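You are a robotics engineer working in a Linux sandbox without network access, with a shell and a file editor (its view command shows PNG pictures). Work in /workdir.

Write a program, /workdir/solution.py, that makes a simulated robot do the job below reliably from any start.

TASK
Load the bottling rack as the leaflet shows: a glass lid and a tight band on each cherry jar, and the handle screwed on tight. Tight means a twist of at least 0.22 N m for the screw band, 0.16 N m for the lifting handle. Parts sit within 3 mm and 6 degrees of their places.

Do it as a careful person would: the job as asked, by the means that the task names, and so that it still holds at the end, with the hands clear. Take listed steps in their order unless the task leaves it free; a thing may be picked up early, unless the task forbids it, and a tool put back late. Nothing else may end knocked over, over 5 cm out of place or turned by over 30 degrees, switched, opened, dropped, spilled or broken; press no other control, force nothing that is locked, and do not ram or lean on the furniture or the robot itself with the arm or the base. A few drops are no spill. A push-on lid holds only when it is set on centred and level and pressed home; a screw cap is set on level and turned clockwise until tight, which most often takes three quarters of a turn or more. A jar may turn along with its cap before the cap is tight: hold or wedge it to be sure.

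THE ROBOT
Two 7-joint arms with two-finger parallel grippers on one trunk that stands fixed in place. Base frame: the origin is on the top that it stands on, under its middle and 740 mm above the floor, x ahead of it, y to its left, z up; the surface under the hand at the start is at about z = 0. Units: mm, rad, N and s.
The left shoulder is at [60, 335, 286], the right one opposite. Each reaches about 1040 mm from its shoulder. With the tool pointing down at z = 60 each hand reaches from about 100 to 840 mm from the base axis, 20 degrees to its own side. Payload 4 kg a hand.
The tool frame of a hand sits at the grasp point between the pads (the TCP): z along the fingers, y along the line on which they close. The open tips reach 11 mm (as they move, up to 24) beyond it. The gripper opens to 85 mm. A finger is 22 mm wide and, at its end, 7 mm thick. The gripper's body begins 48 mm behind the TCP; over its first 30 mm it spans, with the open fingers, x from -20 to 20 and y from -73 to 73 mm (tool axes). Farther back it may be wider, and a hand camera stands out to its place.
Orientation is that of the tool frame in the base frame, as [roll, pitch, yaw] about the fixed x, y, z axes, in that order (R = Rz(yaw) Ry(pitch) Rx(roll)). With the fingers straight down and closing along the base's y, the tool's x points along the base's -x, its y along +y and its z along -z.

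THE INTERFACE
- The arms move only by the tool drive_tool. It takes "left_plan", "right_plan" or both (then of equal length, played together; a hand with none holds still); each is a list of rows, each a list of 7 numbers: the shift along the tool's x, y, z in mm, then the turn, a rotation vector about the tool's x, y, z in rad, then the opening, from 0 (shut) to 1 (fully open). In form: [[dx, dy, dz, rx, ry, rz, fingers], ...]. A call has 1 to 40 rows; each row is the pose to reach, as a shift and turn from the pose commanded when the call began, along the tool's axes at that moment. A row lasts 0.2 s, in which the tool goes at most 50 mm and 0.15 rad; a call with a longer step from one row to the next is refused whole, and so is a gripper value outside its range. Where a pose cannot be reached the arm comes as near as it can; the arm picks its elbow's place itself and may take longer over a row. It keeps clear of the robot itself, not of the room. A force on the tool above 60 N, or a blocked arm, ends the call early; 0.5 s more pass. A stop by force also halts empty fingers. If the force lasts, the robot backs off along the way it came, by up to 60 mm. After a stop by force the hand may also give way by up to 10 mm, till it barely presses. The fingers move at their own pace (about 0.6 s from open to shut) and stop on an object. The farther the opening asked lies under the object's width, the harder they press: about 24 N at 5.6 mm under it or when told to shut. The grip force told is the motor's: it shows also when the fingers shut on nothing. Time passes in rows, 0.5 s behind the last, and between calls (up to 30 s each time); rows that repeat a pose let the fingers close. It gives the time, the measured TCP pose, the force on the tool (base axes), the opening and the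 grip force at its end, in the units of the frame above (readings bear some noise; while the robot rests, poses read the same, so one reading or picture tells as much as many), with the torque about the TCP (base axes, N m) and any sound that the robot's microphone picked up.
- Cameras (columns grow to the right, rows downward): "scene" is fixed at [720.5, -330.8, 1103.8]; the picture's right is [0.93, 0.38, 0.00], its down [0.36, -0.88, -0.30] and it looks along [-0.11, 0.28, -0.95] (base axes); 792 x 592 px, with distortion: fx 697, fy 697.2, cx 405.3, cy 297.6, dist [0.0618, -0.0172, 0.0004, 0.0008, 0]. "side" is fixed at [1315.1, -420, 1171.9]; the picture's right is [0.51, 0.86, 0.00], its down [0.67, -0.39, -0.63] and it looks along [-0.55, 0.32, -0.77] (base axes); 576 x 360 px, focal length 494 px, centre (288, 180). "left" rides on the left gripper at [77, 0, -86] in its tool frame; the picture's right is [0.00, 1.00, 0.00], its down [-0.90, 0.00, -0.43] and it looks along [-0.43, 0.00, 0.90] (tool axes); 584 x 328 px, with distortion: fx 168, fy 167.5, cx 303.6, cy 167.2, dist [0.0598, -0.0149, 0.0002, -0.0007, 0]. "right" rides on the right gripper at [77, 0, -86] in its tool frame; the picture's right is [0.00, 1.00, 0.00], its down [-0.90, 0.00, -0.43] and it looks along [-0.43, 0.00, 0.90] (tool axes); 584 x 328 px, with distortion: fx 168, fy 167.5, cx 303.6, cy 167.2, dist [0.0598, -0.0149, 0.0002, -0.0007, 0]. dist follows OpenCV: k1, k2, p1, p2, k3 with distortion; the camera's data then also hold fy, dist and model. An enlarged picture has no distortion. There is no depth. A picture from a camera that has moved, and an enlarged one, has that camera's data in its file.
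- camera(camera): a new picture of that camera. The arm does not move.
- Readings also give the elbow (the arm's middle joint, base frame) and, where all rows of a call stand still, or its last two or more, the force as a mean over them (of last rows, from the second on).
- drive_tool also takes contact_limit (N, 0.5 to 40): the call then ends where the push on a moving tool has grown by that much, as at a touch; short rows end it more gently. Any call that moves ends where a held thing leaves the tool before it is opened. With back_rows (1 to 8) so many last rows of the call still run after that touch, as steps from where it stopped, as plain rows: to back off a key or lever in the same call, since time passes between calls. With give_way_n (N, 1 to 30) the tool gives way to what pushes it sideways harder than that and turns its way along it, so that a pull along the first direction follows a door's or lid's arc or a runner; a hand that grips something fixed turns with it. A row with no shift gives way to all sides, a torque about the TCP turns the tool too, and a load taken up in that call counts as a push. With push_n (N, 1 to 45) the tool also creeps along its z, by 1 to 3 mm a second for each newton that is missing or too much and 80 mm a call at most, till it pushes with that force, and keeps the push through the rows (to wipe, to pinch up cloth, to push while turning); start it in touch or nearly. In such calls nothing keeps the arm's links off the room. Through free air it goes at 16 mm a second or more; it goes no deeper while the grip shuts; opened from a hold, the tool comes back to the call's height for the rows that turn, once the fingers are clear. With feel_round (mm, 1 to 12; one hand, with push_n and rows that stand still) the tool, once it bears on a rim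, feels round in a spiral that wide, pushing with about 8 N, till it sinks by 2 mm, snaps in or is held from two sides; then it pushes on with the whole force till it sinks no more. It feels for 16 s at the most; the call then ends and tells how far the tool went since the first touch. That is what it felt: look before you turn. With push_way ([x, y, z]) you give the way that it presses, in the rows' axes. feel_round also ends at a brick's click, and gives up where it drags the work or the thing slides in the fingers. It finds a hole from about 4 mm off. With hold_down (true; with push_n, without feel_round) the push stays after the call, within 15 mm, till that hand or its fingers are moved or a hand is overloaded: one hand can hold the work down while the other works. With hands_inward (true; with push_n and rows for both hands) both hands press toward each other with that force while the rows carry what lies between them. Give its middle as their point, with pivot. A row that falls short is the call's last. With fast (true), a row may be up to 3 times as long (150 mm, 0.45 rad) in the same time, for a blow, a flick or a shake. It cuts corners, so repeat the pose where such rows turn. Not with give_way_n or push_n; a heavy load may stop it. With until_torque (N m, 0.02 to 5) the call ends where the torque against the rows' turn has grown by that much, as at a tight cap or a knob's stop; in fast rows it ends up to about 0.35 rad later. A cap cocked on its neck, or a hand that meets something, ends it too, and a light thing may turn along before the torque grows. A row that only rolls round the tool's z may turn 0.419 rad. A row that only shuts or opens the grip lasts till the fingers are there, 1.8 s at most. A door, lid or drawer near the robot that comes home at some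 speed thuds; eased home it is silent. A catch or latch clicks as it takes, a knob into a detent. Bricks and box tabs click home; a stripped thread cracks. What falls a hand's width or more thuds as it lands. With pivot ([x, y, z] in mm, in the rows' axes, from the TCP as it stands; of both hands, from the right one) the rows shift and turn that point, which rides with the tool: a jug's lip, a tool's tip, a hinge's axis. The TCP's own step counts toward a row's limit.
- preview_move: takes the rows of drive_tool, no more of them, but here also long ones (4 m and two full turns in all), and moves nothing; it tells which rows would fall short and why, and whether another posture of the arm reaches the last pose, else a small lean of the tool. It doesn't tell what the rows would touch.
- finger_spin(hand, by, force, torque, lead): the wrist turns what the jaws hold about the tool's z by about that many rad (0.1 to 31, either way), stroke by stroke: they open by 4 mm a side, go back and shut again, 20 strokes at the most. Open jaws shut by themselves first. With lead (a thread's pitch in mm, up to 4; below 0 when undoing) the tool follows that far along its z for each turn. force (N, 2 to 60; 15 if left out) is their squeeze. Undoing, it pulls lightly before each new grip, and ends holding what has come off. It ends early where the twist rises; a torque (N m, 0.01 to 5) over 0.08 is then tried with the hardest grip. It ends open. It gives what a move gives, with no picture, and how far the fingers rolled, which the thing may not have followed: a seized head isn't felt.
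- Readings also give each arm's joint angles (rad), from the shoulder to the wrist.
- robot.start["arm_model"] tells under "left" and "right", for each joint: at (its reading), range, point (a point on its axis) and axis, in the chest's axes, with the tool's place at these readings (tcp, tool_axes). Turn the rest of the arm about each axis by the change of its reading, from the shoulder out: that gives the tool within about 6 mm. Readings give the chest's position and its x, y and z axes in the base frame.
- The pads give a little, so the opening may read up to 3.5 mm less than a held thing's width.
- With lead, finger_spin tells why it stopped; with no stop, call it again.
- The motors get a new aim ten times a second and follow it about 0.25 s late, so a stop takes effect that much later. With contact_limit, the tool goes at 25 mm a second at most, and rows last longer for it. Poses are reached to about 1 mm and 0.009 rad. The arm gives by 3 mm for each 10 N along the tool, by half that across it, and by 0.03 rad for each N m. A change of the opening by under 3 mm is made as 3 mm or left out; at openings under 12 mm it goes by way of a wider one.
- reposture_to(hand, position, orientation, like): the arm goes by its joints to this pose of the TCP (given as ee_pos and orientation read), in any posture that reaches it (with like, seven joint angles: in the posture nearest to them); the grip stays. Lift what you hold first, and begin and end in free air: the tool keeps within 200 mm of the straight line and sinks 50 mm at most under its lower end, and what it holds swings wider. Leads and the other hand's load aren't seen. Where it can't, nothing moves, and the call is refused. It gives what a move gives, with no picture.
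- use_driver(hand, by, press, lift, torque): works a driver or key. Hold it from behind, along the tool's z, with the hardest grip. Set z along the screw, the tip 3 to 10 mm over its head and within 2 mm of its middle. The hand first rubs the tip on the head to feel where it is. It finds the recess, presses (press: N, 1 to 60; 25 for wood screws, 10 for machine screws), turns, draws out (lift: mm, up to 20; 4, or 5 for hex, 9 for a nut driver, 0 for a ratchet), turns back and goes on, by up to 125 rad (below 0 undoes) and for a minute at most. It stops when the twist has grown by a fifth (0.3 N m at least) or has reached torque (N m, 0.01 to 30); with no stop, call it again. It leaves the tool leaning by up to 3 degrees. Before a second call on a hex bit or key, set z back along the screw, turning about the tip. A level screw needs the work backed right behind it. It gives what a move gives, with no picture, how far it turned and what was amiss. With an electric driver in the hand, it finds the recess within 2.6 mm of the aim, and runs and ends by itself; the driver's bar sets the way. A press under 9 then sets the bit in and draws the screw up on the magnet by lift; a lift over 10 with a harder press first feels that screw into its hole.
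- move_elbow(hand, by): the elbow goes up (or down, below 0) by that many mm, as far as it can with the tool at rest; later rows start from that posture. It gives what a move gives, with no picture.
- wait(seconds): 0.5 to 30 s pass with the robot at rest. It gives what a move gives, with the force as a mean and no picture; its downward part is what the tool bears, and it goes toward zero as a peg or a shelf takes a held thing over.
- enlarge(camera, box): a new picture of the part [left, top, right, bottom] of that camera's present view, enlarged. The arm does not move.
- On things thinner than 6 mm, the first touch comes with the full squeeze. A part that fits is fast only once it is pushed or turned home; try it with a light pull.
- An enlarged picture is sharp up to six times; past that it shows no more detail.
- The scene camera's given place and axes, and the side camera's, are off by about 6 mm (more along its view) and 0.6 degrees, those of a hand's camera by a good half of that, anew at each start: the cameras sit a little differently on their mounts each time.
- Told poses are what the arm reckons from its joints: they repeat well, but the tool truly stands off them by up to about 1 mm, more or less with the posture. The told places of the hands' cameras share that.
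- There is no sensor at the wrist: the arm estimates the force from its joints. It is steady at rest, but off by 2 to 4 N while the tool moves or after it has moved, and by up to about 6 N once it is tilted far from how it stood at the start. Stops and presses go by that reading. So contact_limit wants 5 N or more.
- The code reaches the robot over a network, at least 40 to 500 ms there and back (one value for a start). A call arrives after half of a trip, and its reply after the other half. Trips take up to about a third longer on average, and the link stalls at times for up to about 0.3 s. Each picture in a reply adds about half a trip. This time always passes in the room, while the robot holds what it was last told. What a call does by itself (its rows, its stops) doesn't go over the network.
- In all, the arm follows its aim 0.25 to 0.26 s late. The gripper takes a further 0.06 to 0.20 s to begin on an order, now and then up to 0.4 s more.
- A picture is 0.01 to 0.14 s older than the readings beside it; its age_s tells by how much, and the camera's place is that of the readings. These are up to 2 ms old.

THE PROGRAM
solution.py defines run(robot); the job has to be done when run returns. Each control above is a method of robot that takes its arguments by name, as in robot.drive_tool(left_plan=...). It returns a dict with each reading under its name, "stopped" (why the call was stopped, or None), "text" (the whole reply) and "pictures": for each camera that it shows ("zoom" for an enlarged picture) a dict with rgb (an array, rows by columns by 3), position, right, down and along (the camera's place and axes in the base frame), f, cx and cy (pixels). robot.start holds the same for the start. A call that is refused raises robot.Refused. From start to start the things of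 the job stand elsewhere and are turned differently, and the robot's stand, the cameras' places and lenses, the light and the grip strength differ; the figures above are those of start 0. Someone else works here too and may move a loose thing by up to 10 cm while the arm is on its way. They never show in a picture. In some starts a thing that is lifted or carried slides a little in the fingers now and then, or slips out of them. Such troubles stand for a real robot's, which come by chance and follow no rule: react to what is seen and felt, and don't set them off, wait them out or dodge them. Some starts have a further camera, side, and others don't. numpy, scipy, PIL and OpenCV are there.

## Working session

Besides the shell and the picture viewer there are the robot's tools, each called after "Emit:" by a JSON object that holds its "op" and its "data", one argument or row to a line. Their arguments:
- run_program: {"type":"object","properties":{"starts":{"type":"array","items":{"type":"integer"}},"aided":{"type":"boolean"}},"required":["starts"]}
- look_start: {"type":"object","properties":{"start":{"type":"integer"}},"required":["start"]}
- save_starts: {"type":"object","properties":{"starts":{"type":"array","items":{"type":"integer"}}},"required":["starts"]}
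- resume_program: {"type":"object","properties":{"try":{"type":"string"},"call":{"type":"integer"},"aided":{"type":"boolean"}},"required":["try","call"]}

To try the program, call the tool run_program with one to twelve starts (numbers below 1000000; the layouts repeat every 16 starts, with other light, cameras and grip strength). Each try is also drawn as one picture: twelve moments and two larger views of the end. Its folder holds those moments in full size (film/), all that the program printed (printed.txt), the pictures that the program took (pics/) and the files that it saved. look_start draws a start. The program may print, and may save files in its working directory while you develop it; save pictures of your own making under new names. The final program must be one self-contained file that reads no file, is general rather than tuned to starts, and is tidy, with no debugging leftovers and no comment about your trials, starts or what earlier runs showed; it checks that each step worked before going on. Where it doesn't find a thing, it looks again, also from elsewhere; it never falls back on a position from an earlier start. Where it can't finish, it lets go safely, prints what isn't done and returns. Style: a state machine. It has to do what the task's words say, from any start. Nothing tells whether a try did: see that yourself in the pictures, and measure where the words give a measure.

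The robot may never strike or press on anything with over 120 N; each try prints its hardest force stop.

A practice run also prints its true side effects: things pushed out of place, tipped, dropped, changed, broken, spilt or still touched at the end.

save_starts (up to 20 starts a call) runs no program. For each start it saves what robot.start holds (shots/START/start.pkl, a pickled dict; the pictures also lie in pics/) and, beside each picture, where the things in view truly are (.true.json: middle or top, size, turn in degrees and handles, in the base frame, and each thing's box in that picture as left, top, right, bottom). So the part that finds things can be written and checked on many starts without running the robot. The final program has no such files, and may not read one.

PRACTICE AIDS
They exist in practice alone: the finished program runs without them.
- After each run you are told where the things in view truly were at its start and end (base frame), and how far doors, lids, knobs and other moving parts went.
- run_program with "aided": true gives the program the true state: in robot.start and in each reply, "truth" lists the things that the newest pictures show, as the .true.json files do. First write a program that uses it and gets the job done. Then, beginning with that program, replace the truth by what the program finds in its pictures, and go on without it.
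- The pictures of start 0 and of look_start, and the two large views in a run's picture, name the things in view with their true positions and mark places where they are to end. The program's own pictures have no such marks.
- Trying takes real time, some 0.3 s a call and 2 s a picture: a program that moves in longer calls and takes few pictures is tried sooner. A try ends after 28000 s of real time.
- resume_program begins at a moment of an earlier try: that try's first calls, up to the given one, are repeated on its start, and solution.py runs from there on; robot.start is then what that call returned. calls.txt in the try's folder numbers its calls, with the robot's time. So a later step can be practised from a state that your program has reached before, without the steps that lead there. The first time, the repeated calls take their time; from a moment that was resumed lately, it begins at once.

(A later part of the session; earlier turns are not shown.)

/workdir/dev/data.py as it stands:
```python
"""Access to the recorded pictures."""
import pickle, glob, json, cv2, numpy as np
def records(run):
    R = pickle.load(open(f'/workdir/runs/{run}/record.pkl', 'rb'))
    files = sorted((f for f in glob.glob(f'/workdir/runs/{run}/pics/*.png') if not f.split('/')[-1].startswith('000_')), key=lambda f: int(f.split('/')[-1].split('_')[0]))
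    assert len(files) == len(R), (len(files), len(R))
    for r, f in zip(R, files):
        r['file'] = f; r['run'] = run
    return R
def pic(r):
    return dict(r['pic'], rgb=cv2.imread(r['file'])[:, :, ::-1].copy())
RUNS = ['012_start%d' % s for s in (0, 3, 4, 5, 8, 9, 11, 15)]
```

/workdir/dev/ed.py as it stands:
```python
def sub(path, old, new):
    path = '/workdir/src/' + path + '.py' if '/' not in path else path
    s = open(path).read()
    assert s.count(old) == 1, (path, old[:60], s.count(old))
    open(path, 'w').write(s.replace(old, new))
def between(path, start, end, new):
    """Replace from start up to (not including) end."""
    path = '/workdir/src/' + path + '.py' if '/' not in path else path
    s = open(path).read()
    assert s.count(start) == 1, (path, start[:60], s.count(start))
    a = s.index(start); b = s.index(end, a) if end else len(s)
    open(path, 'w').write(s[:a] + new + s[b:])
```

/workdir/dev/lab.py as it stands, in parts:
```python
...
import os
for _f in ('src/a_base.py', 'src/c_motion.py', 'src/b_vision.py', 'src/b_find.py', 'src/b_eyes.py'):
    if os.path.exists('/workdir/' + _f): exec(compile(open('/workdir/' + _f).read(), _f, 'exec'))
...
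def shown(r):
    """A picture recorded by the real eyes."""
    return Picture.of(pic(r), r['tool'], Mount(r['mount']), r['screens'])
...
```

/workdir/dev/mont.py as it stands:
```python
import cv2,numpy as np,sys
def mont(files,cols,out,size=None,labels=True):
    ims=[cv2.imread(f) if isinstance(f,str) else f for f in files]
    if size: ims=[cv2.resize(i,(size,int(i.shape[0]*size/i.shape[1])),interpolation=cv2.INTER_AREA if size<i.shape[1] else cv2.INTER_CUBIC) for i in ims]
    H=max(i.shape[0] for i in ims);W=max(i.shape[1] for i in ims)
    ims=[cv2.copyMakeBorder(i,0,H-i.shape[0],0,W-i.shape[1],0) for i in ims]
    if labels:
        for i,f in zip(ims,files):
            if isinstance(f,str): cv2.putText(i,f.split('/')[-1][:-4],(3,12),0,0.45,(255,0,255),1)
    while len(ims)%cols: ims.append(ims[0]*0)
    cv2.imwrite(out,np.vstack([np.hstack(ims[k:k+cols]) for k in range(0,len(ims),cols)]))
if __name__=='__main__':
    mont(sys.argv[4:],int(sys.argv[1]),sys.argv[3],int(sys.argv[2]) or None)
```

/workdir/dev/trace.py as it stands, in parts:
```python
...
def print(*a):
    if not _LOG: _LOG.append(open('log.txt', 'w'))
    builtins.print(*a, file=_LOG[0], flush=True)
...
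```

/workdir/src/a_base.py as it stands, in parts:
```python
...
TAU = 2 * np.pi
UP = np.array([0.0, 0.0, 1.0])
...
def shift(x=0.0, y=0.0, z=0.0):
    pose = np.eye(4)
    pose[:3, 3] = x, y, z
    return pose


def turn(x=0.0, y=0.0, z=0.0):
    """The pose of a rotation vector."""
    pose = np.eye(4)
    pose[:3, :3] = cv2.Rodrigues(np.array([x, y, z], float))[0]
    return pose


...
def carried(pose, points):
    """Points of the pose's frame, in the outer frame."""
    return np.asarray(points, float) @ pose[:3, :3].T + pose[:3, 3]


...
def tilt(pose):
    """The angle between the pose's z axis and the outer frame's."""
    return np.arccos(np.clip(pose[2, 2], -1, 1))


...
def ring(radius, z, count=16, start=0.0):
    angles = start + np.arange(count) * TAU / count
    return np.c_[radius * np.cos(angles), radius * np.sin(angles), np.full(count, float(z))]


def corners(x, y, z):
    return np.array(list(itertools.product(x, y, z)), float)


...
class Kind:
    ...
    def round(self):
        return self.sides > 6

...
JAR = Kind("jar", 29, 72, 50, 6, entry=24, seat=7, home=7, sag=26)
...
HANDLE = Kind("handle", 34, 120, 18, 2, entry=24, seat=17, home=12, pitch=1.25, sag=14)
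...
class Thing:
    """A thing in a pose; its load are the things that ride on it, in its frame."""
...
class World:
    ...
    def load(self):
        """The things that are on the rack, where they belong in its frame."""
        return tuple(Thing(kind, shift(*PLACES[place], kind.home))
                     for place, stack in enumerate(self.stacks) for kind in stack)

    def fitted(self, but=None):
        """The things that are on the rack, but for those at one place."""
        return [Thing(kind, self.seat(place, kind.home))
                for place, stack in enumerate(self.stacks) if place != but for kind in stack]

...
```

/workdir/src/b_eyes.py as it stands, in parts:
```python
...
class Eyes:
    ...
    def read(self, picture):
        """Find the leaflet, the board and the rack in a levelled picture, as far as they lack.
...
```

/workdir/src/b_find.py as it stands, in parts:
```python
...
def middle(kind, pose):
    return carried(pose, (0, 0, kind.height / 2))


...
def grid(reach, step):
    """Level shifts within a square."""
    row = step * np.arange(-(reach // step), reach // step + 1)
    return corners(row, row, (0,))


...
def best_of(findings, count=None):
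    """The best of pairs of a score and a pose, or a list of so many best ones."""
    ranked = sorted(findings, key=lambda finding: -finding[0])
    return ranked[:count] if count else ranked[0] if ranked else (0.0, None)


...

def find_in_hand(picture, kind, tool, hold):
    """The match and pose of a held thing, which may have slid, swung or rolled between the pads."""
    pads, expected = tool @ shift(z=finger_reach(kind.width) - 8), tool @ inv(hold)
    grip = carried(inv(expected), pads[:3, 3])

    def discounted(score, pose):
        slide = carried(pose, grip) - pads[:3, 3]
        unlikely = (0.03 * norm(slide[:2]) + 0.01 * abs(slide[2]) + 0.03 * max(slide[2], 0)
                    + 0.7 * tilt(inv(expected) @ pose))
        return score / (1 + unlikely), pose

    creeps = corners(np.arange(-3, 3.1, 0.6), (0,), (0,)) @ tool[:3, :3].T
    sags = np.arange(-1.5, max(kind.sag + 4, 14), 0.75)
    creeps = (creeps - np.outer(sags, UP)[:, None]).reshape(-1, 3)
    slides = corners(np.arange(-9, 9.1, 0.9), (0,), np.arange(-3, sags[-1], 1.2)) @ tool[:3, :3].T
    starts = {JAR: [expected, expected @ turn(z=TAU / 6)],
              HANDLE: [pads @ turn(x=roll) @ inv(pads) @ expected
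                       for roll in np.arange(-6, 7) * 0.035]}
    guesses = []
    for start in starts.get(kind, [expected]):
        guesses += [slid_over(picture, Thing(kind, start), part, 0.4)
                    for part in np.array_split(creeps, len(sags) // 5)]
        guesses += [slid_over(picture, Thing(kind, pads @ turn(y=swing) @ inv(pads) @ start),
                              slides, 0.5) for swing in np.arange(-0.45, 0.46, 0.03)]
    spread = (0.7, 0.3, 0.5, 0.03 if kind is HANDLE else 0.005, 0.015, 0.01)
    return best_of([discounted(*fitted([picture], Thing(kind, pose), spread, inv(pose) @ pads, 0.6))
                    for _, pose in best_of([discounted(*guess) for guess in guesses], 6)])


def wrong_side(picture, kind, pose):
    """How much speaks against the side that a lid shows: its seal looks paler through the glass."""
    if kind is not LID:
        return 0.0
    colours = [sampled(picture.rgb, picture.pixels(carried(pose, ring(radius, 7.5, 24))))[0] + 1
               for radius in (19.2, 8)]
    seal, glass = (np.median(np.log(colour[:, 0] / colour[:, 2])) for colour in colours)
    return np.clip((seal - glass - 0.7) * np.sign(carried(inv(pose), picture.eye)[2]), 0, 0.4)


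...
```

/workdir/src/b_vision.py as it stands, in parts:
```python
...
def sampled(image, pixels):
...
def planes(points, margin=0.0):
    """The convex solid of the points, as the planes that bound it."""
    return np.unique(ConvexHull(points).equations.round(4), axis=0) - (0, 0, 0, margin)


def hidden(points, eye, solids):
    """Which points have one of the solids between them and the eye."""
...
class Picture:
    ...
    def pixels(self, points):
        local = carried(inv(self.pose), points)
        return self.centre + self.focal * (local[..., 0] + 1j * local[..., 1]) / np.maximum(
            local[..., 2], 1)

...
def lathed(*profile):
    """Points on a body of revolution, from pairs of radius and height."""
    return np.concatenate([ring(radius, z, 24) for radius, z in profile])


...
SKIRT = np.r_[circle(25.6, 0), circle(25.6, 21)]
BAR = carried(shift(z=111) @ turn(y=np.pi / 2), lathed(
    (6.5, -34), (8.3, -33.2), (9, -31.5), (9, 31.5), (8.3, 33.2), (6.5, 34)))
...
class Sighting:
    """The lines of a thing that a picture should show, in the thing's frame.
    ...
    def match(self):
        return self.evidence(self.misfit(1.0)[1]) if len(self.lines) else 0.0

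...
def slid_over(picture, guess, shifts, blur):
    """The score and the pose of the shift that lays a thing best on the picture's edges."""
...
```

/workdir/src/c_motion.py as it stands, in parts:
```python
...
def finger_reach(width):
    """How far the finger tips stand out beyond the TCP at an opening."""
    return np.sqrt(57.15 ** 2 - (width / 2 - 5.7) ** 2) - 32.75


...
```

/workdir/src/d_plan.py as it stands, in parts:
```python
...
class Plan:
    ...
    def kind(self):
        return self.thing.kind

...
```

View /tmp/m.png

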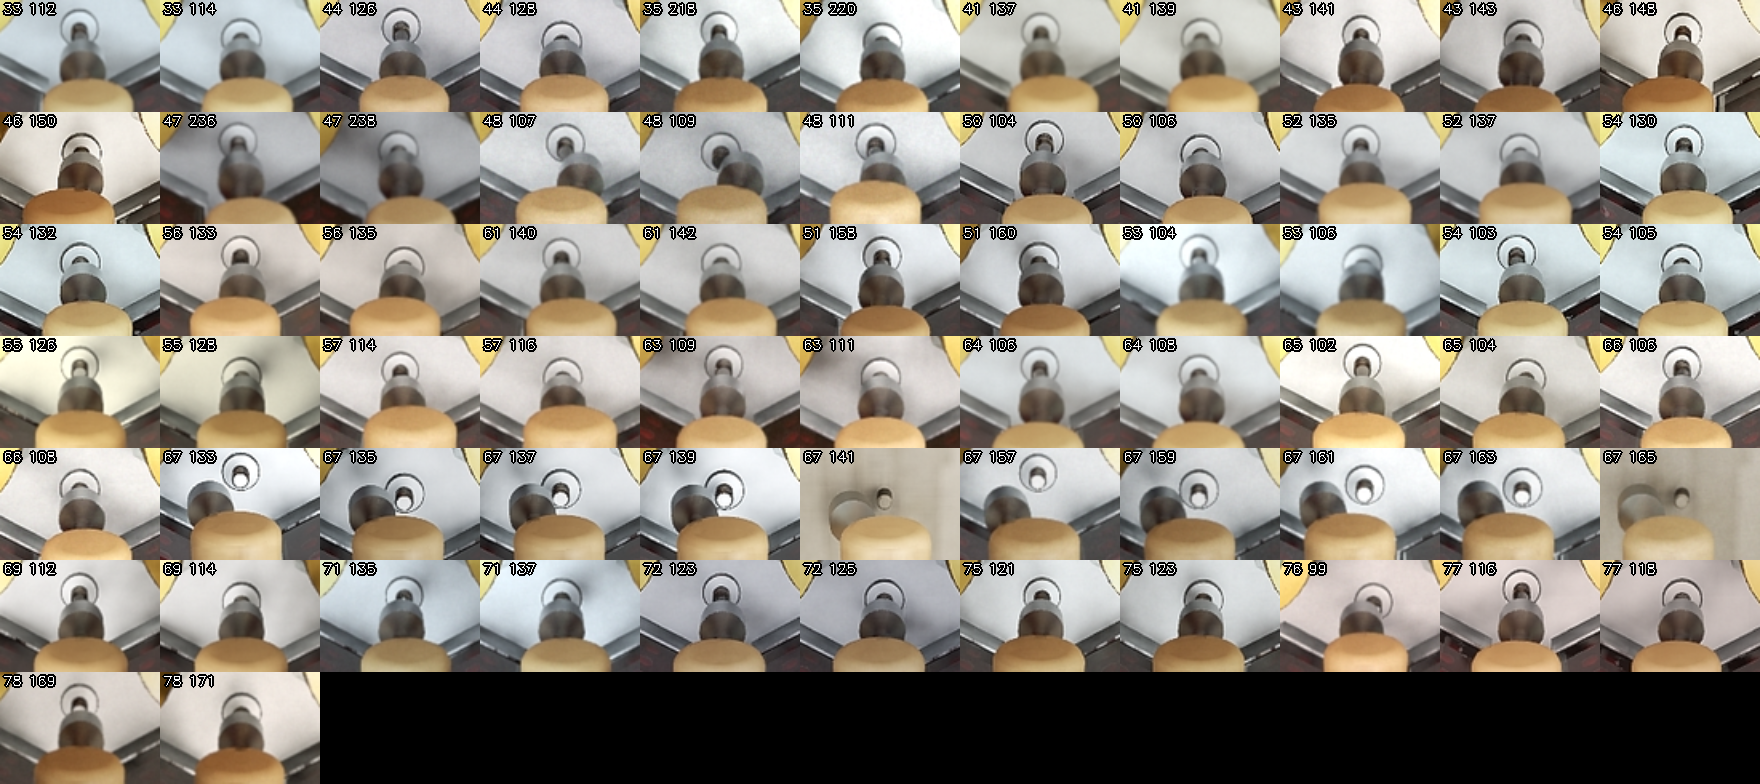

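```bash
cd /workdir; cat > /tmp/g9.py <<'E'
exec(open('/workdir/dev/lab.py').read())
out=pickle.load(open('/tmp/handles.pkl','rb'))
def about(pose,x,y): return pose @ shift(z=111) @ turn(x=x,y=y) @ shift(z=-111)
for run,i,r,sc,q,t in out:
    p=shown(r); t0=time.time()
    def dark(pose):
        spots=carried(pose,np.r_[ring(6,16,12),ring(8,8,12)])
        spots=spots[~hidden(spots,p.eye,[planes(carried(pose,BAR),1.0)])]
        return np.log(sampled(p.rgb,p.pixels(spots))[0].max(axis=1)+10).mean() if len(spots)>3 else 9
    rolls=np.arange(-.25,.251,.0125)
    m=np.array([max(Sighting(p,Thing(HANDLE,about(q,x,0))).match() for y in (0,)) for x in rolls])
    sl=np.array([slid_over(p,Thing(HANDLE,about(q,x,0)),np.zeros((1,3)),0.5)[0] for x in rolls])
    d=np.array([dark(about(q,x,0)) for x in rolls])
    e=(inv(q)@shift(*middle(HANDLE,t)))[:3,3]
    true=e[1]/51
    print(run[1:3],run[9:],i,'true %.3f'%true,'match %.3f (%.3f)'%(rolls[m.argmax()],m.max()-m[20]),'slid %.3f (%.3f)'%(rolls[sl.argmax()],sl.max()-sl[20]),'dark %.3f (%.2f)'%(rolls[d.argmin()],d[20]-d.min()),'ex %.1f'%e[0],'%.2fs'%(time.time()-t0))
E
OMP_NUM_THREADS=1 python3 /tmp/g9.py
```

```text
19 33 112 true -0.002 match 0.000 (0.000) slid 0.000 (0.000) dark 0.000 (0.00) ex -1.9 0.22s
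19 33 114 true -0.008 match 0.000 (0.000) slid 0.000 (0.000) dark 0.000 (0.00) ex -1.9 0.22s
19 44 126 true 0.002 match 0.000 (0.000) slid 0.000 (0.000) dark -0.250 (0.06) ex -0.6 0.22s
19 44 128 true -0.014 match 0.000 (0.000) slid 0.000 (0.000) dark 0.000 (0.00) ex 0.4 0.21s
20 35 218 true -0.007 match 0.000 (0.000) slid 0.000 (0.000) dark 0.000 (0.00) ex -0.4 0.22s
20 35 220 true -0.004 match 0.000 (0.000) slid 0.000 (0.000) dark 0.000 (0.00) ex 0.0 0.21s
20 41 137 true -0.012 match 0.000 (0.000) slid 0.000 (0.000) dark 0.000 (0.00) ex -0.4 0.23s
20 41 139 true -0.006 match 0.000 (0.000) slid 0.000 (0.000) dark 0.000 (0.00) ex -0.6 0.22s
20 43 141 true 0.013 match 0.000 (0.000) slid 0.000 (0.000) dark 0.000 (0.00) ex -0.4 0.23s
20 43 143 true 0.018 match 0.000 (0.000) slid 0.000 (0.000) dark 0.000 (0.00) ex -0.0 0.23s
20 46 148 true 0.013 match 0.000 (0.000) slid 0.000 (0.000) dark 0.250 (0.02) ex -0.1 0.21s
20 46 150 true 0.006 match 0.000 (0.000) slid 0.000 (0.000) dark 0.000 (0.00) ex -0.9 0.21s
20 47 236 true -0.012 match 0.000 (0.000) slid 0.000 (0.000) dark -0.250 (0.05) ex -0.2 0.22s
20 47 238 true -0.004 match 0.000 (0.000) slid 0.000 (0.000) dark 0.013 (0.00) ex -0.4 0.22s
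21 48 107 true -0.072 match -0.075 (0.069) slid -0.075 (0.106) dark -0.075 (0.27) ex -0.4 0.21s
21 48 109 true -0.053 match -0.075 (0.091) slid -0.075 (0.082) dark -0.050 (0.20) ex 0.1 0.21s
21 48 111 true 0.002 match 0.000 (0.000) slid 0.000 (0.000) dark 0.000 (0.00) ex 0.2 0.21s
21 50 104 true 0.001 match 0.000 (0.000) slid 0.000 (0.000) dark 0.000 (0.00) ex 0.6 0.22s
21 50 106 true 0.005 match 0.000 (0.000) slid 0.000 (0.000) dark 0.000 (0.00) ex -1.1 0.22s
21 52 135 true -0.026 match 0.000 (0.000) slid 0.000 (0.000) dark 0.000 (0.00) ex -0.9 0.21s
21 52 137 true -0.014 match 0.000 (0.000) slid 0.000 (0.000) dark 0.000 (0.00) ex -0.4 0.21s
21 54 130 true -0.010 match 0.000 (0.000) slid 0.000 (0.000) dark -0.250 (0.08) ex 0.3 0.22s
21 54 132 true -0.017 match 0.000 (0.000) slid 0.000 (0.000) dark 0.000 (0.00) ex -0.5 0.22s
21 56 133 true -0.002 match 0.000 (0.000) slid 0.000 (0.000) dark 0.000 (0.00) ex -0.3 0.21s
21 56 135 true -0.010 match 0.000 (0.000) slid 0.000 (0.000) dark 0.000 (0.00) ex -0.1 0.21s
21 61 140 true 0.032 match 0.000 (0.000) slid 0.000 (0.000) dark 0.000 (0.00) ex -1.2 0.22s
21 61 142 true 0.028 match 0.000 (0.000) slid 0.000 (0.000) dark 0.000 (0.00) ex -1.2 0.23s
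22 51 158 true -0.000 match 0.000 (0.000) slid 0.000 (0.000) dark 0.000 (0.00) ex -0.2 0.21s
22 51 160 true 0.002 match 0.000 (0.000) slid 0.000 (0.000) dark 0.000 (0.00) ex 0.1 0.22s
22 53 104 true 0.009 match 0.000 (0.000) slid 0.000 (0.000) dark 0.000 (0.00) ex 0.5 0.21s
22 53 106 true 0.002 match 0.000 (0.000) slid 0.000 (0.000) dark 0.000 (0.00) ex 1.0 0.22s
22 54 103 true -0.024 match 0.000 (0.000) slid 0.000 (0.000) dark -0.225 (0.12) ex -0.5 0.21s
22 54 105 true -0.022 match 0.000 (0.000) slid 0.000 (0.000) dark 0.013 (0.04) ex 0.2 0.21s
22 55 126 true -0.020 match 0.000 (0.000) slid 0.000 (0.000) dark 0.000 (0.00) ex -0.1 0.21s
22 55 128 true -0.004 match 0.000 (0.000) slid 0.000 (0.000) dark 0.000 (0.00) ex -0.2 0.21s
22 57 114 true 0.002 match 0.000 (0.000) slid 0.000 (0.000) dark 0.000 (0.00) ex -0.3 0.21s
22 57 116 true -0.005 match 0.000 (0.000) slid 0.000 (0.000) dark -0.012 (0.02) ex 0.2 0.22s
22 63 109 true -0.018 match 0.000 (0.000) slid 0.000 (0.000) dark -0.250 (0.10) ex -1.2 0.22s
22 63 111 true -0.004 match 0.000 (0.000) slid 0.000 (0.000) dark 0.013 (0.00) ex -0.6 0.22s
23 64 106 true 0.005 match 0.000 (0.000) slid 0.000 (0.000) dark 0.000 (0.00) ex -1.4 0.21s
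23 64 108 true -0.011 match 0.000 (0.000) slid 0.000 (0.000) dark -0.012 (0.01) ex -0.9 0.23s
23 65 102 true -0.015 match 0.000 (0.000) slid 0.000 (0.000) dark -0.250 (0.04) ex -0.4 0.21s
23 65 104 true -0.013 match 0.000 (0.000) slid 0.000 (0.000) dark 0.000 (0.00) ex -0.7 0.22s
23 66 106 true 0.004 match 0.000 (0.000) slid 0.000 (0.000) dark 0.000 (0.00) ex -0.1 0.21s
23 66 108 true -0.007 match 0.000 (0.000) slid 0.000 (0.000) dark 0.000 (0.00) ex -0.2 0.23s
23 67 133 true 0.110 match 0.113 (0.079) slid 0.125 (0.108) dark 0.213 (0.78) ex 2.4 0.21s
23 67 135 true 0.106 match 0.113 (0.047) slid 0.113 (0.088) dark 0.113 (0.34) ex 1.2 0.21s
23 67 137 true 0.109 match 0.113 (0.064) slid 0.113 (0.109) dark 0.113 (0.73) ex 1.4 0.21s
23 67 139 true 0.093 match 0.113 (0.093) slid 0.113 (0.081) dark 0.113 (0.39) ex 0.8 0.21s
23 67 141 true 0.111 match 0.000 (0.000) slid 0.113 (0.017) dark 0.000 (0.00) ex -0.4 0.23s
23 67 157 true 0.117 match 0.138 (0.062) slid 0.138 (0.090) dark 0.225 (0.72) ex -0.1 0.24s
23 67 159 true 0.129 match 0.150 (0.097) slid 0.150 (0.110) dark 0.150 (0.82) ex 1.0 0.22s
23 67 161 true 0.142 match 0.150 (0.022) slid 0.150 (0.054) dark 0.150 (0.84) ex 2.1 0.21s
23 67 163 true 0.138 match 0.150 (0.035) slid 0.150 (0.102) dark 0.150 (0.86) ex 2.4 0.21s
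23 67 165 true 0.163 match 0.163 (0.009) slid 0.013 (0.009) dark 0.063 (0.11) ex 1.5 0.21s
23 69 112 true -0.003 match 0.000 (0.000) slid 0.000 (0.000) dark 0.000 (0.00) ex 0.1 0.21s
23 69 114 true -0.003 match 0.000 (0.000) slid 0.000 (0.000) dark 0.000 (0.00) ex -0.3 0.21s
23 71 135 true 0.010 match 0.000 (0.000) slid 0.000 (0.000) dark 0.000 (0.00) ex -0.8 0.22s
23 71 137 true 0.002 match 0.000 (0.000) slid 0.000 (0.000) dark 0.000 (0.00) ex -1.0 0.22s
23 72 123 true -0.002 match 0.000 (0.000) slid 0.000 (0.000) dark 0.000 (0.00) ex -0.5 0.21s
23 72 125 true -0.003 match 0.000 (0.000) slid 0.000 (0.000) dark -0.012 (0.00) ex -0.2 0.22s
23 75 121 true -0.005 match 0.000 (0.000) slid 0.000 (0.000) dark 0.000 (0.00) ex -0.3 0.22s
23 75 123 true -0.014 match 0.000 (0.000) slid 0.000 (0.000) dark 0.013 (0.00) ex -0.3 0.21s
23 76 99 true -0.005 match 0.000 (0.000) slid 0.000 (0.000) dark 0.000 (0.00) ex -0.3 0.21s
23 77 116 true 0.014 match 0.000 (0.000) slid 0.000 (0.000) dark 0.238 (0.05) ex 0.1 0.22s
23 77 118 true 0.000 match 0.000 (0.000) slid 0.000 (0.000) dark 0.013 (0.00) ex 0.4 0.22s
23 78 169 true 0.009 match 0.000 (0.000) slid 0.000 (0.000) dark 0.000 (0.00) ex 0.3 0.21s
23 78 171 true 0.010 match 0.000 (0.000) slid 0.000 (0.000) dark 0.000 (0.00) ex 0.5 0.21s
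```

```bash
cd /workdir; cat > /tmp/e.py <<'E'
exec(open('dev/ed.py').read())
between('b_find','def find_in_hand','def wrong_side','''def find_in_hand(picture, kind, tool, hold):
    """The match and pose of a held thing, which may have slid or swung between the pads.

    The handle may also have rolled about its bar."""
    pads, expected = tool @ shift(z=finger_reach(kind.width) - 8), tool @ inv(hold)
    grip = carried(inv(expected), pads[:3, 3])
    spread = (0.7, 0.3, 0.5, 0.03 if kind is HANDLE else 0.005, 0.015, 0.01)

    def discounted(score, pose):
        slide = carried(pose, grip) - pads[:3, 3]
        unlikely = (0.03 * norm(slide[:2]) + 0.01 * abs(slide[2]) + 0.03 * max(slide[2], 0)
                    + 0.7 * tilt(inv(expected) @ pose))
        return score / (1 + unlikely), pose

    def best_fit(guesses):
        return best_of([
            discounted(*fitted([picture], Thing(kind, pose), spread, inv(pose) @ pads, 0.6))
            for _, pose in best_of([discounted(*guess) for guess in guesses], 6)])

    creeps = corners(np.arange(-3, 3.1, 0.6), (0,), (0,)) @ tool[:3, :3].T
    sags = np.arange(-1.5, max(kind.sag + 4, 14), 0.75)
    creeps = (creeps - np.outer(sags, UP)[:, None]).reshape(-1, 3)
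    slides = corners(np.arange(-9, 9.1, 0.9), (0,), np.arange(-3, sags[-1], 1.2)) @ tool[:3, :3].T
    guesses = []
    for start in [expected] + [expected @ turn(z=TAU / 6)] * (kind is JAR):
        guesses += [slid_over(picture, Thing(kind, start), part, 0.4)
                    for part in np.array_split(creeps, len(sags) // 5)]
        guesses += [slid_over(picture, Thing(kind, pads @ turn(y=swing) @ inv(pads) @ start),
                              slides, 0.5) for swing in np.arange(-0.45, 0.46, 0.03)]
    score, pose = best_fit(guesses)
    if kind is not HANDLE:
        return score, pose
    rolls = corners(np.arange(-20, 21) * 0.0125, np.arange(-3, 4) * 0.02, (0,))
    return best_fit([slid_over(picture, Thing(kind, pose @ CROSSING @ turn(*roll) @ inv(CROSSING)),
                               grid(0.5, 0.5), 0.5) for roll in rolls])


''')
sub('b_vision','''BAR = carried(shift(z=111) @ turn(y=np.pi / 2), lathed(''','''CROSSING = shift(z=111)     # where the handle's stem meets its bar
BAR = carried(CROSSING @ turn(y=np.pi / 2), lathed(''')
E
cat dev/ed.py; python3 /tmp/e.py; cat > /tmp/g10.py <<'E'
exec(open('/workdir/dev/lab.py').read())
out=pickle.load(open('/tmp/handles.pkl','rb'))
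for run,i,r,sc0,q0,t in out[int(sys.argv[1])::2]:
    p=shown(r); t0=time.time()
    sc,q=find_in_hand(p,HANDLE,r['tool'],inv(r['guess'])@r['tool'])
    e=(inv(q)@shift(*middle(HANDLE,t)))[:3,3]-(0,0,60); e0=(inv(q0)@shift(*middle(HANDLE,t)))[:3,3]-(0,0,60)
    print(run[1:3],run[9:],i,'%.2f>%.2f'%(sc0,sc),'mid',e0.round(1),e.round(1),'tilt %.1f/%.0f'%(np.degrees(tilt(q)),np.degrees(tilt(t))),'moved',(inv(q0)@q)[:3,3].round(1),'%.1fs'%(time.time()-t0))
E
(OMP_NUM_THREADS=1 python3 /tmp/g10.py 0 > /tmp/o0 & OMP_NUM_THREADS=1 python3 /tmp/g10.py 1 > /tmp/o1; wait); sort /tmp/o0 /tmp/o1
```

```text
def sub(path, old, new):
    path = '/workdir/src/' + path + '.py' if '/' not in path else path
    s = open(path).read()
    assert s.count(old) == 1, (path, old[:60], s.count(old))
    open(path, 'w').write(s.replace(old, new))
def between(path, start, end, new):
    """Replace from start up to (not including) end."""
    path = '/workdir/src/' + path + '.py' if '/' not in path else path
    s = open(path).read()
    assert s.count(start) == 1, (path, start[:60], s.count(start))
    a = s.index(start); b = s.index(end, a) if end else len(s)
    open(path, 'w').write(s[:a] + new + s[b:])
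19 33 112 0.41>0.42 mid [-1.9 -0.1 -0.3] [-1.9 -0.1 -0.3] tilt 0.4/0 moved [-0.  0.  0.] 0.7s
19 33 114 0.47>0.47 mid [-1.9 -0.4 -0.7] [-1.9 -0.4 -0.7] tilt 0.2/0 moved [-0. -0. -0.] 0.7s
19 44 126 0.44>0.45 mid [-0.6  0.1  0.2] [-0.6  0.1  0.2] tilt 0.3/0 moved [-0. -0. -0.] 0.7s
19 44 128 0.48>0.48 mid [ 0.4 -0.7  0.2] [ 0.5 -0.8  0.4] tilt 0.4/0 moved [-0.2  0.1 -0.2] 0.7s
20 35 218 0.46>0.47 mid [-0.4 -0.4  0.2] [-0.4 -0.4  0.1] tilt 0.4/0 moved [0.  0.  0.1] 0.7s
20 35 220 0.47>0.48 mid [ 0.  -0.2 -0.8] [-0.1 -0.2 -0.8] tilt 0.6/0 moved [0.1 0.  0.1] 0.7s
20 41 137 0.46>0.46 mid [-0.4 -0.6 -0.5] [-0.3 -0.6 -0.5] tilt 0.6/0 moved [-0.1  0.  -0.1] 0.7s
20 41 139 0.43>0.43 mid [-0.6 -0.3  0. ] [-0.6 -0.3  0.1] tilt 0.1/0 moved [-0. -0. -0.] 0.7s
20 43 141 0.48>0.48 mid [-0.4  0.7 -0.2] [-0.4  0.7 -0.2] tilt 0.4/0 moved [ 0. -0.  0.] 0.7s
20 43 143 0.46>0.46 mid [-0.   0.9 -1. ] [-0.   0.9 -1. ] tilt 0.4/0 moved [-0. -0. -0.] 0.8s
20 46 148 0.49>0.49 mid [-0.1  0.7 -0.7] [-0.1  0.7 -0.7] tilt 0.4/0 moved [-0. -0. -0.] 0.7s
20 46 150 0.49>0.49 mid [-0.9  0.3 -0.4] [-0.8  0.3 -0.3] tilt 0.6/0 moved [-0.1 -0.  -0.1] 0.7s
20 47 236 0.42>0.43 mid [-0.2 -0.6  0. ] [-0.4 -0.6 -0.2] tilt 1.1/0 moved [0.3 0.  0.2] 0.7s
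20 47 238 0.39>0.39 mid [-0.4 -0.2 -0.3] [-0.4 -0.2 -0.3] tilt 0.6/0 moved [0. 0. 0.] 0.7s
21 48 107 0.37>0.43 mid [-0.4 -3.7 -0.1] [-0.3 -0.  -0.2] tilt 3.4/4 moved [-0.1 -7.9  0.2] 0.7s
21 48 109 0.37>0.45 mid [ 0.1 -2.7 -0.5] [ 0.3  0.9 -0.4] tilt 4.4/4 moved [-0.3 -7.9  0.2] 0.7s
21 48 111 0.44>0.44 mid [ 0.2  0.1 -0.8] [ 0.3  0.  -0.7] tilt 2.0/2 moved [-0.   0.1 -0. ] 0.7s
21 50 104 0.45>0.45 mid [0.6 0.1 0.2] [ 0.3  0.  -0.1] tilt 0.4/0 moved [ 0.5 -0.   0.3] 0.7s
21 50 106 0.46>0.47 mid [-1.1  0.2 -0.9] [-1.1  0.2 -0.9] tilt 0.3/0 moved [-0.  -0.  -0.1] 0.7s
21 52 135 0.44>0.44 mid [-0.9 -1.3  0.4] [-0.9 -1.3  0.3] tilt 0.4/0 moved [ 0. -0.  0.] 0.7s
21 52 137 0.47>0.47 mid [-0.4 -0.7 -0.1] [-0.4 -0.7 -0.1] tilt 0.3/0 moved [-0.  0. -0.] 0.7s
21 54 130 0.43>0.43 mid [ 0.3 -0.5 -0. ] [ 0.4 -0.5 -0. ] tilt 0.9/0 moved [-0.1  0.1 -0. ] 0.7s
21 54 132 0.47>0.47 mid [-0.5 -0.9  0. ] [-0.5 -0.9  0.1] tilt 0.3/0 moved [-0.  0. -0.] 0.7s
21 56 133 0.44>0.45 mid [-0.3 -0.1  0.4] [-0.4 -0.1  0.4] tilt 0.3/0 moved [-0.  0.  0.] 0.7s
21 56 135 0.49>0.49 mid [-0.1 -0.5  0.5] [-0.1 -0.5  0.6] tilt 0.6/0 moved [-0.1  0.  -0.1] 0.7s
21 61 140 0.47>0.47 mid [-1.2  1.6 -0. ] [-1.1  1.6  0. ] tilt 0.5/0 moved [-0.1 -0.  -0.1] 0.7s
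21 61 142 0.47>0.47 mid [-1.2  1.4 -0.1] [-1.1  1.4 -0.1] tilt 0.1/0 moved [-0.  0. -0.] 0.7s
22 51 158 0.50>0.50 mid [-0.2 -0.  -0.8] [-0.2 -0.  -0.8] tilt 0.4/0 moved [-0. -0. -0.] 0.7s
22 51 160 0.51>0.52 mid [ 0.1  0.1 -0.7] [ 0.1  0.1 -0.8] tilt 0.3/0 moved [0. 0. 0.] 0.7s
22 53 104 0.37>0.37 mid [ 0.5  0.5 -0.4] [ 0.5  0.5 -0.4] tilt 0.6/0 moved [-0. -0.  0.] 0.7s
22 53 106 0.41>0.41 mid [ 1.   0.1 -0.1] [ 1.   0.1 -0.1] tilt 0.1/0 moved [-0. -0. -0.] 0.7s
22 54 103 0.45>0.45 mid [-0.5 -1.2  0.5] [-0.5 -1.2  0.5] tilt 0.6/0 moved [-0. -0.  0.] 0.7s
22 54 105 0.45>0.46 mid [ 0.2 -1.1 -0.4] [ 0.2 -1.1 -0.4] tilt 0.4/0 moved [-0. -0. -0.] 0.7s
22 55 126 0.47>0.47 mid [-0.1 -1.  -0.9] [ 0.  -1.  -0.7] tilt 0.2/0 moved [-0.1 -0.  -0.1] 0.7s
22 55 128 0.43>0.43 mid [-0.2 -0.2 -0.4] [-0.3 -0.2 -0.5] tilt 0.2/0 moved [ 0.  -0.   0.1] 0.7s
22 57 114 0.47>0.47 mid [-0.3  0.1  0.5] [-0.3  0.1  0.6] tilt 0.6/0 moved [-0.1  0.  -0. ] 0.7s
22 57 116 0.46>0.46 mid [ 0.2 -0.2  0.2] [ 0.1 -0.2  0.1] tilt 0.4/0 moved [ 0.1 -0.1  0.1] 0.7s
22 63 109 0.41>0.42 mid [-1.2 -0.9 -0.6] [-1.2 -0.9 -0.6] tilt 0.4/0 moved [-0.  0.  0.] 0.7s
22 63 111 0.42>0.42 mid [-0.6 -0.2  0.1] [-0.6 -0.2  0.2] tilt 0.3/0 moved [-0.  0. -0.] 0.7s
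23 64 106 0.48>0.47 mid [-1.4  0.2  0.3] [-1.4  0.3  0.3] tilt 0.5/0 moved [ 0. -0.  0.] 0.7s
23 64 108 0.45>0.45 mid [-0.9 -0.5  0.1] [-0.8 -0.5  0.1] tilt 0.5/0 moved [-0.  0. -0.] 0.7s
23 65 102 0.46>0.46 mid [-0.4 -0.8  0.2] [-0.3 -0.8  0.3] tilt 0.4/0 moved [-0.   0.  -0.1] 0.7s
23 65 104 0.44>0.45 mid [-0.7 -0.7  0.1] [-0.8 -0.7  0.1] tilt 0.4/0 moved [ 0.  -0.   0.1] 0.7s
23 66 106 0.43>0.44 mid [-0.1  0.2 -0.7] [-0.1  0.2 -0.6] tilt 0.3/0 moved [-0.1  0.  -0.1] 0.7s
23 66 108 0.46>0.46 mid [-0.2 -0.3 -0.1] [-0.2 -0.3 -0.1] tilt 0.2/0 moved [-0.  0. -0.] 0.7s
23 67 133 0.35>0.45 mid [2.4 5.6 0.8] [ 0.7 -0.5 -0.4] tilt 6.5/7 moved [ 3.1 13.2  1.7] 0.7s
23 67 135 0.37>0.43 mid [1.2 5.4 0.5] [ 0.4 -0.5 -0.3] tilt 7.2/7 moved [ 1.5 12.8  1.3] 0.6s
23 67 137 0.36>0.44 mid [1.4 5.6 0.4] [ 0.4 -0.3 -0.5] tilt 6.7/7 moved [ 2.  12.7  1.3] 0.7s
23 67 139 0.35>0.46 mid [ 0.8  4.7 -0.1] [ 0.1 -0.8 -0.7] tilt 6.9/7 moved [ 1.3 12.   1.1] 0.7s
23 67 141 0.39>0.40 mid [-0.4  5.6 -0.8] [ 0.2 -0.4 -0.7] tilt 7.5/7 moved [-1.  13.   0.4] 0.7s
23 67 157 0.34>0.43 mid [-0.1  5.9  0.1] [-0.7 -0.9 -0.5] tilt 6.7/7 moved [ 1.1 14.8  1.3] 0.7s
23 67 159 0.39>0.49 mid [1.  6.6 0.3] [ 0.6 -1.  -0.2] tilt 7.4/7 moved [ 0.8 16.5  1.3] 0.7s
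23 67 161 0.39>0.44 mid [2.1 7.2 1.3] [ 0.6 -0.4 -0. ] tilt 8.6/8 moved [ 3.  16.8  2. ] 0.7s
23 67 163 0.36>0.43 mid [2.4 7.  0.7] [ 0.7 -0.7 -0.7] tilt 8.7/9 moved [ 3.2 16.8  2.2] 0.7s
23 67 165 0.37>0.39 mid [1.5 8.3 1. ] [2.6 0.3 0.8] tilt 9.1/9 moved [-2.2 17.5  0.9] 0.7s
23 69 112 0.45>0.45 mid [ 0.1 -0.1  0.1] [ 0.1 -0.1  0.1] tilt 0.7/0 moved [0. 0. 0.] 0.7s
23 69 114 0.46>0.46 mid [-0.3 -0.1 -0.3] [-0.3 -0.1 -0.4] tilt 0.2/0 moved [ 0. -0.  0.] 0.7s
23 71 135 0.42>0.42 mid [-0.8  0.5  0.5] [-0.9  0.5  0.4] tilt 1.3/0 moved [0.  0.  0.1] 0.7s
23 71 137 0.45>0.45 mid [-1.   0.1  0.4] [-1.1  0.1  0.2] tilt 0.5/0 moved [0.1 0.  0.2] 0.7s
23 72 123 0.44>0.44 mid [-0.5 -0.1 -0.5] [-0.4 -0.1 -0.5] tilt 0.1/0 moved [-0.1  0.  -0.1] 0.7s
23 72 125 0.46>0.47 mid [-0.2 -0.1 -0.3] [-0.3 -0.1 -0.3] tilt 0.4/0 moved [ 0.1 -0.   0.1] 0.6s
23 75 121 0.49>0.50 mid [-0.3 -0.3 -0.6] [-0.4 -0.3 -0.7] tilt 0.3/0 moved [0.1 0.  0.1] 0.7s
23 75 123 0.49>0.49 mid [-0.3 -0.7  0. ] [-0.4 -0.7 -0.1] tilt 0.7/0 moved [0.1 0.  0.1] 0.7s
23 76 99 0.44>0.44 mid [-0.3 -0.2 -0.6] [-0.3 -0.3 -0.6] tilt 2.1/2 moved [-0.  0. -0.] 0.7s
23 77 116 0.48>0.48 mid [0.1 0.7 0. ] [0.1 0.7 0.1] tilt 0.5/0 moved [-0.   0.  -0.1] 0.7s
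23 77 118 0.49>0.49 mid [0.4 0.  0.4] [0.5 0.  0.4] tilt 0.2/0 moved [-0.  0. -0.] 0.7s
23 78 169 0.45>0.45 mid [ 0.3  0.4 -0.9] [ 0.4  0.4 -0.9] tilt 0.5/0 moved [-0.1  0.  -0.1] 0.6s
23 78 171 0.45>0.45 mid [ 0.5  0.5 -0.7] [ 0.5  0.5 -0.6] tilt 0.3/0 moved [-0. -0. -0.] 0.7s
```

```bash
cd /workdir; grep -n -E "~ (survey|search|examine|end|calib)|^[a-z_]+: |STATE (SURVEY|SEARCH)" runs/023_start78/log.txt | cut -c1-220 | head -60; tail -3 runs/023_start78/log.txt | cut -c1-200
```

```text
1:    ~ survey #0 stacks [0, 0, 0, 0, 0] loose j j j j h b b b b l l l l rack [386.1  26.5  10. ] 86 board [431.2 -10.3]
4:    ~ calib #9 err [ 0.  -0.2  0. ] tilt 0/0 yaw 0.4 stacks [0, 0, 0, 0, 0] loose j j j j h b b b b l l l l rack [385.   12.8  10. ] 86 board [430.3 -24.1]
37:    ~ calib #27 err [ 0.1 -0.1  0. ] tilt 0/0 yaw 0.0 stacks [0, 0, 1, 1, 0] loose j j h b b b b l l l l rack [385.1  12.9  10. ] 86 board [430.3 -24.1]
204:approach: the band is not where it was
207:    ~ survey #91 stacks [3, 3, 2, 3, 0] loose h rack [384.9  12.9  10.7] 87 board [430.3 -24.1]
209:    ~ examine #100 band at [385.  13.  36.]: ['0.40'] err [  1.4   0.6 -63.1] tilt 171/0 yaw 0.0 missing 1
210:    ~ examine #102 band at [ 723. -163.   36.]: ['0.30'] err [-119.3   42.3   15.8] tilt 110/0 yaw 0.0 missing 1
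211:    ~ examine #104 band at [ 406. -165.   36.]: ['0.26'] err [  93.6 -126.5  -68.3] tilt 66/0 yaw 0.0 missing 1
212:    ~ examine #106 band at [ 339. -165.   36.]: ['0.24'] err [  37.8 -136.2  -59.1] tilt 101/0 yaw 0.0 missing 1
213:    ~ examine #108 band at [ 123. -165.   36.]: ['0.43'] err [-253.2 -132.5  -87.5] tilt 93/0 yaw 0.0 missing 1
214:    ~ search #110 stacks [3, 3, 2, 3, 0] loose h rack [384.9  12.9  10.7] 87 board [430.3 -24.1]
215:    ~ search #119 stacks [3, 3, 2, 3, 0] loose h rack [384.9  12.9  10.7] 87 board [430.3 -24.1]
216:    ~ search #128 stacks [3, 3, 2, 3, 0] loose h rack [384.9  12.9  10.7] 87 board [430.3 -24.1]
217:    ~ search #137 stacks [3, 3, 2, 3, 0] loose h rack [384.9  12.9  10.7] 87 board [430.3 -24.1]
218:    ~ search #146 stacks [3, 3, 2, 3, 0] loose h rack [384.9  12.9  10.7] 87 board [430.3 -24.1]
219:    ~ end #155 stacks [3, 3, 2, 3, 0] loose h b rack [384.9  12.9  10.7] 87 board [430.3 -24.1]
[1012 +0 cpu 0.0] choose 
The rack is loaded.
[1012 +11 cpu 0.1] finish 
```

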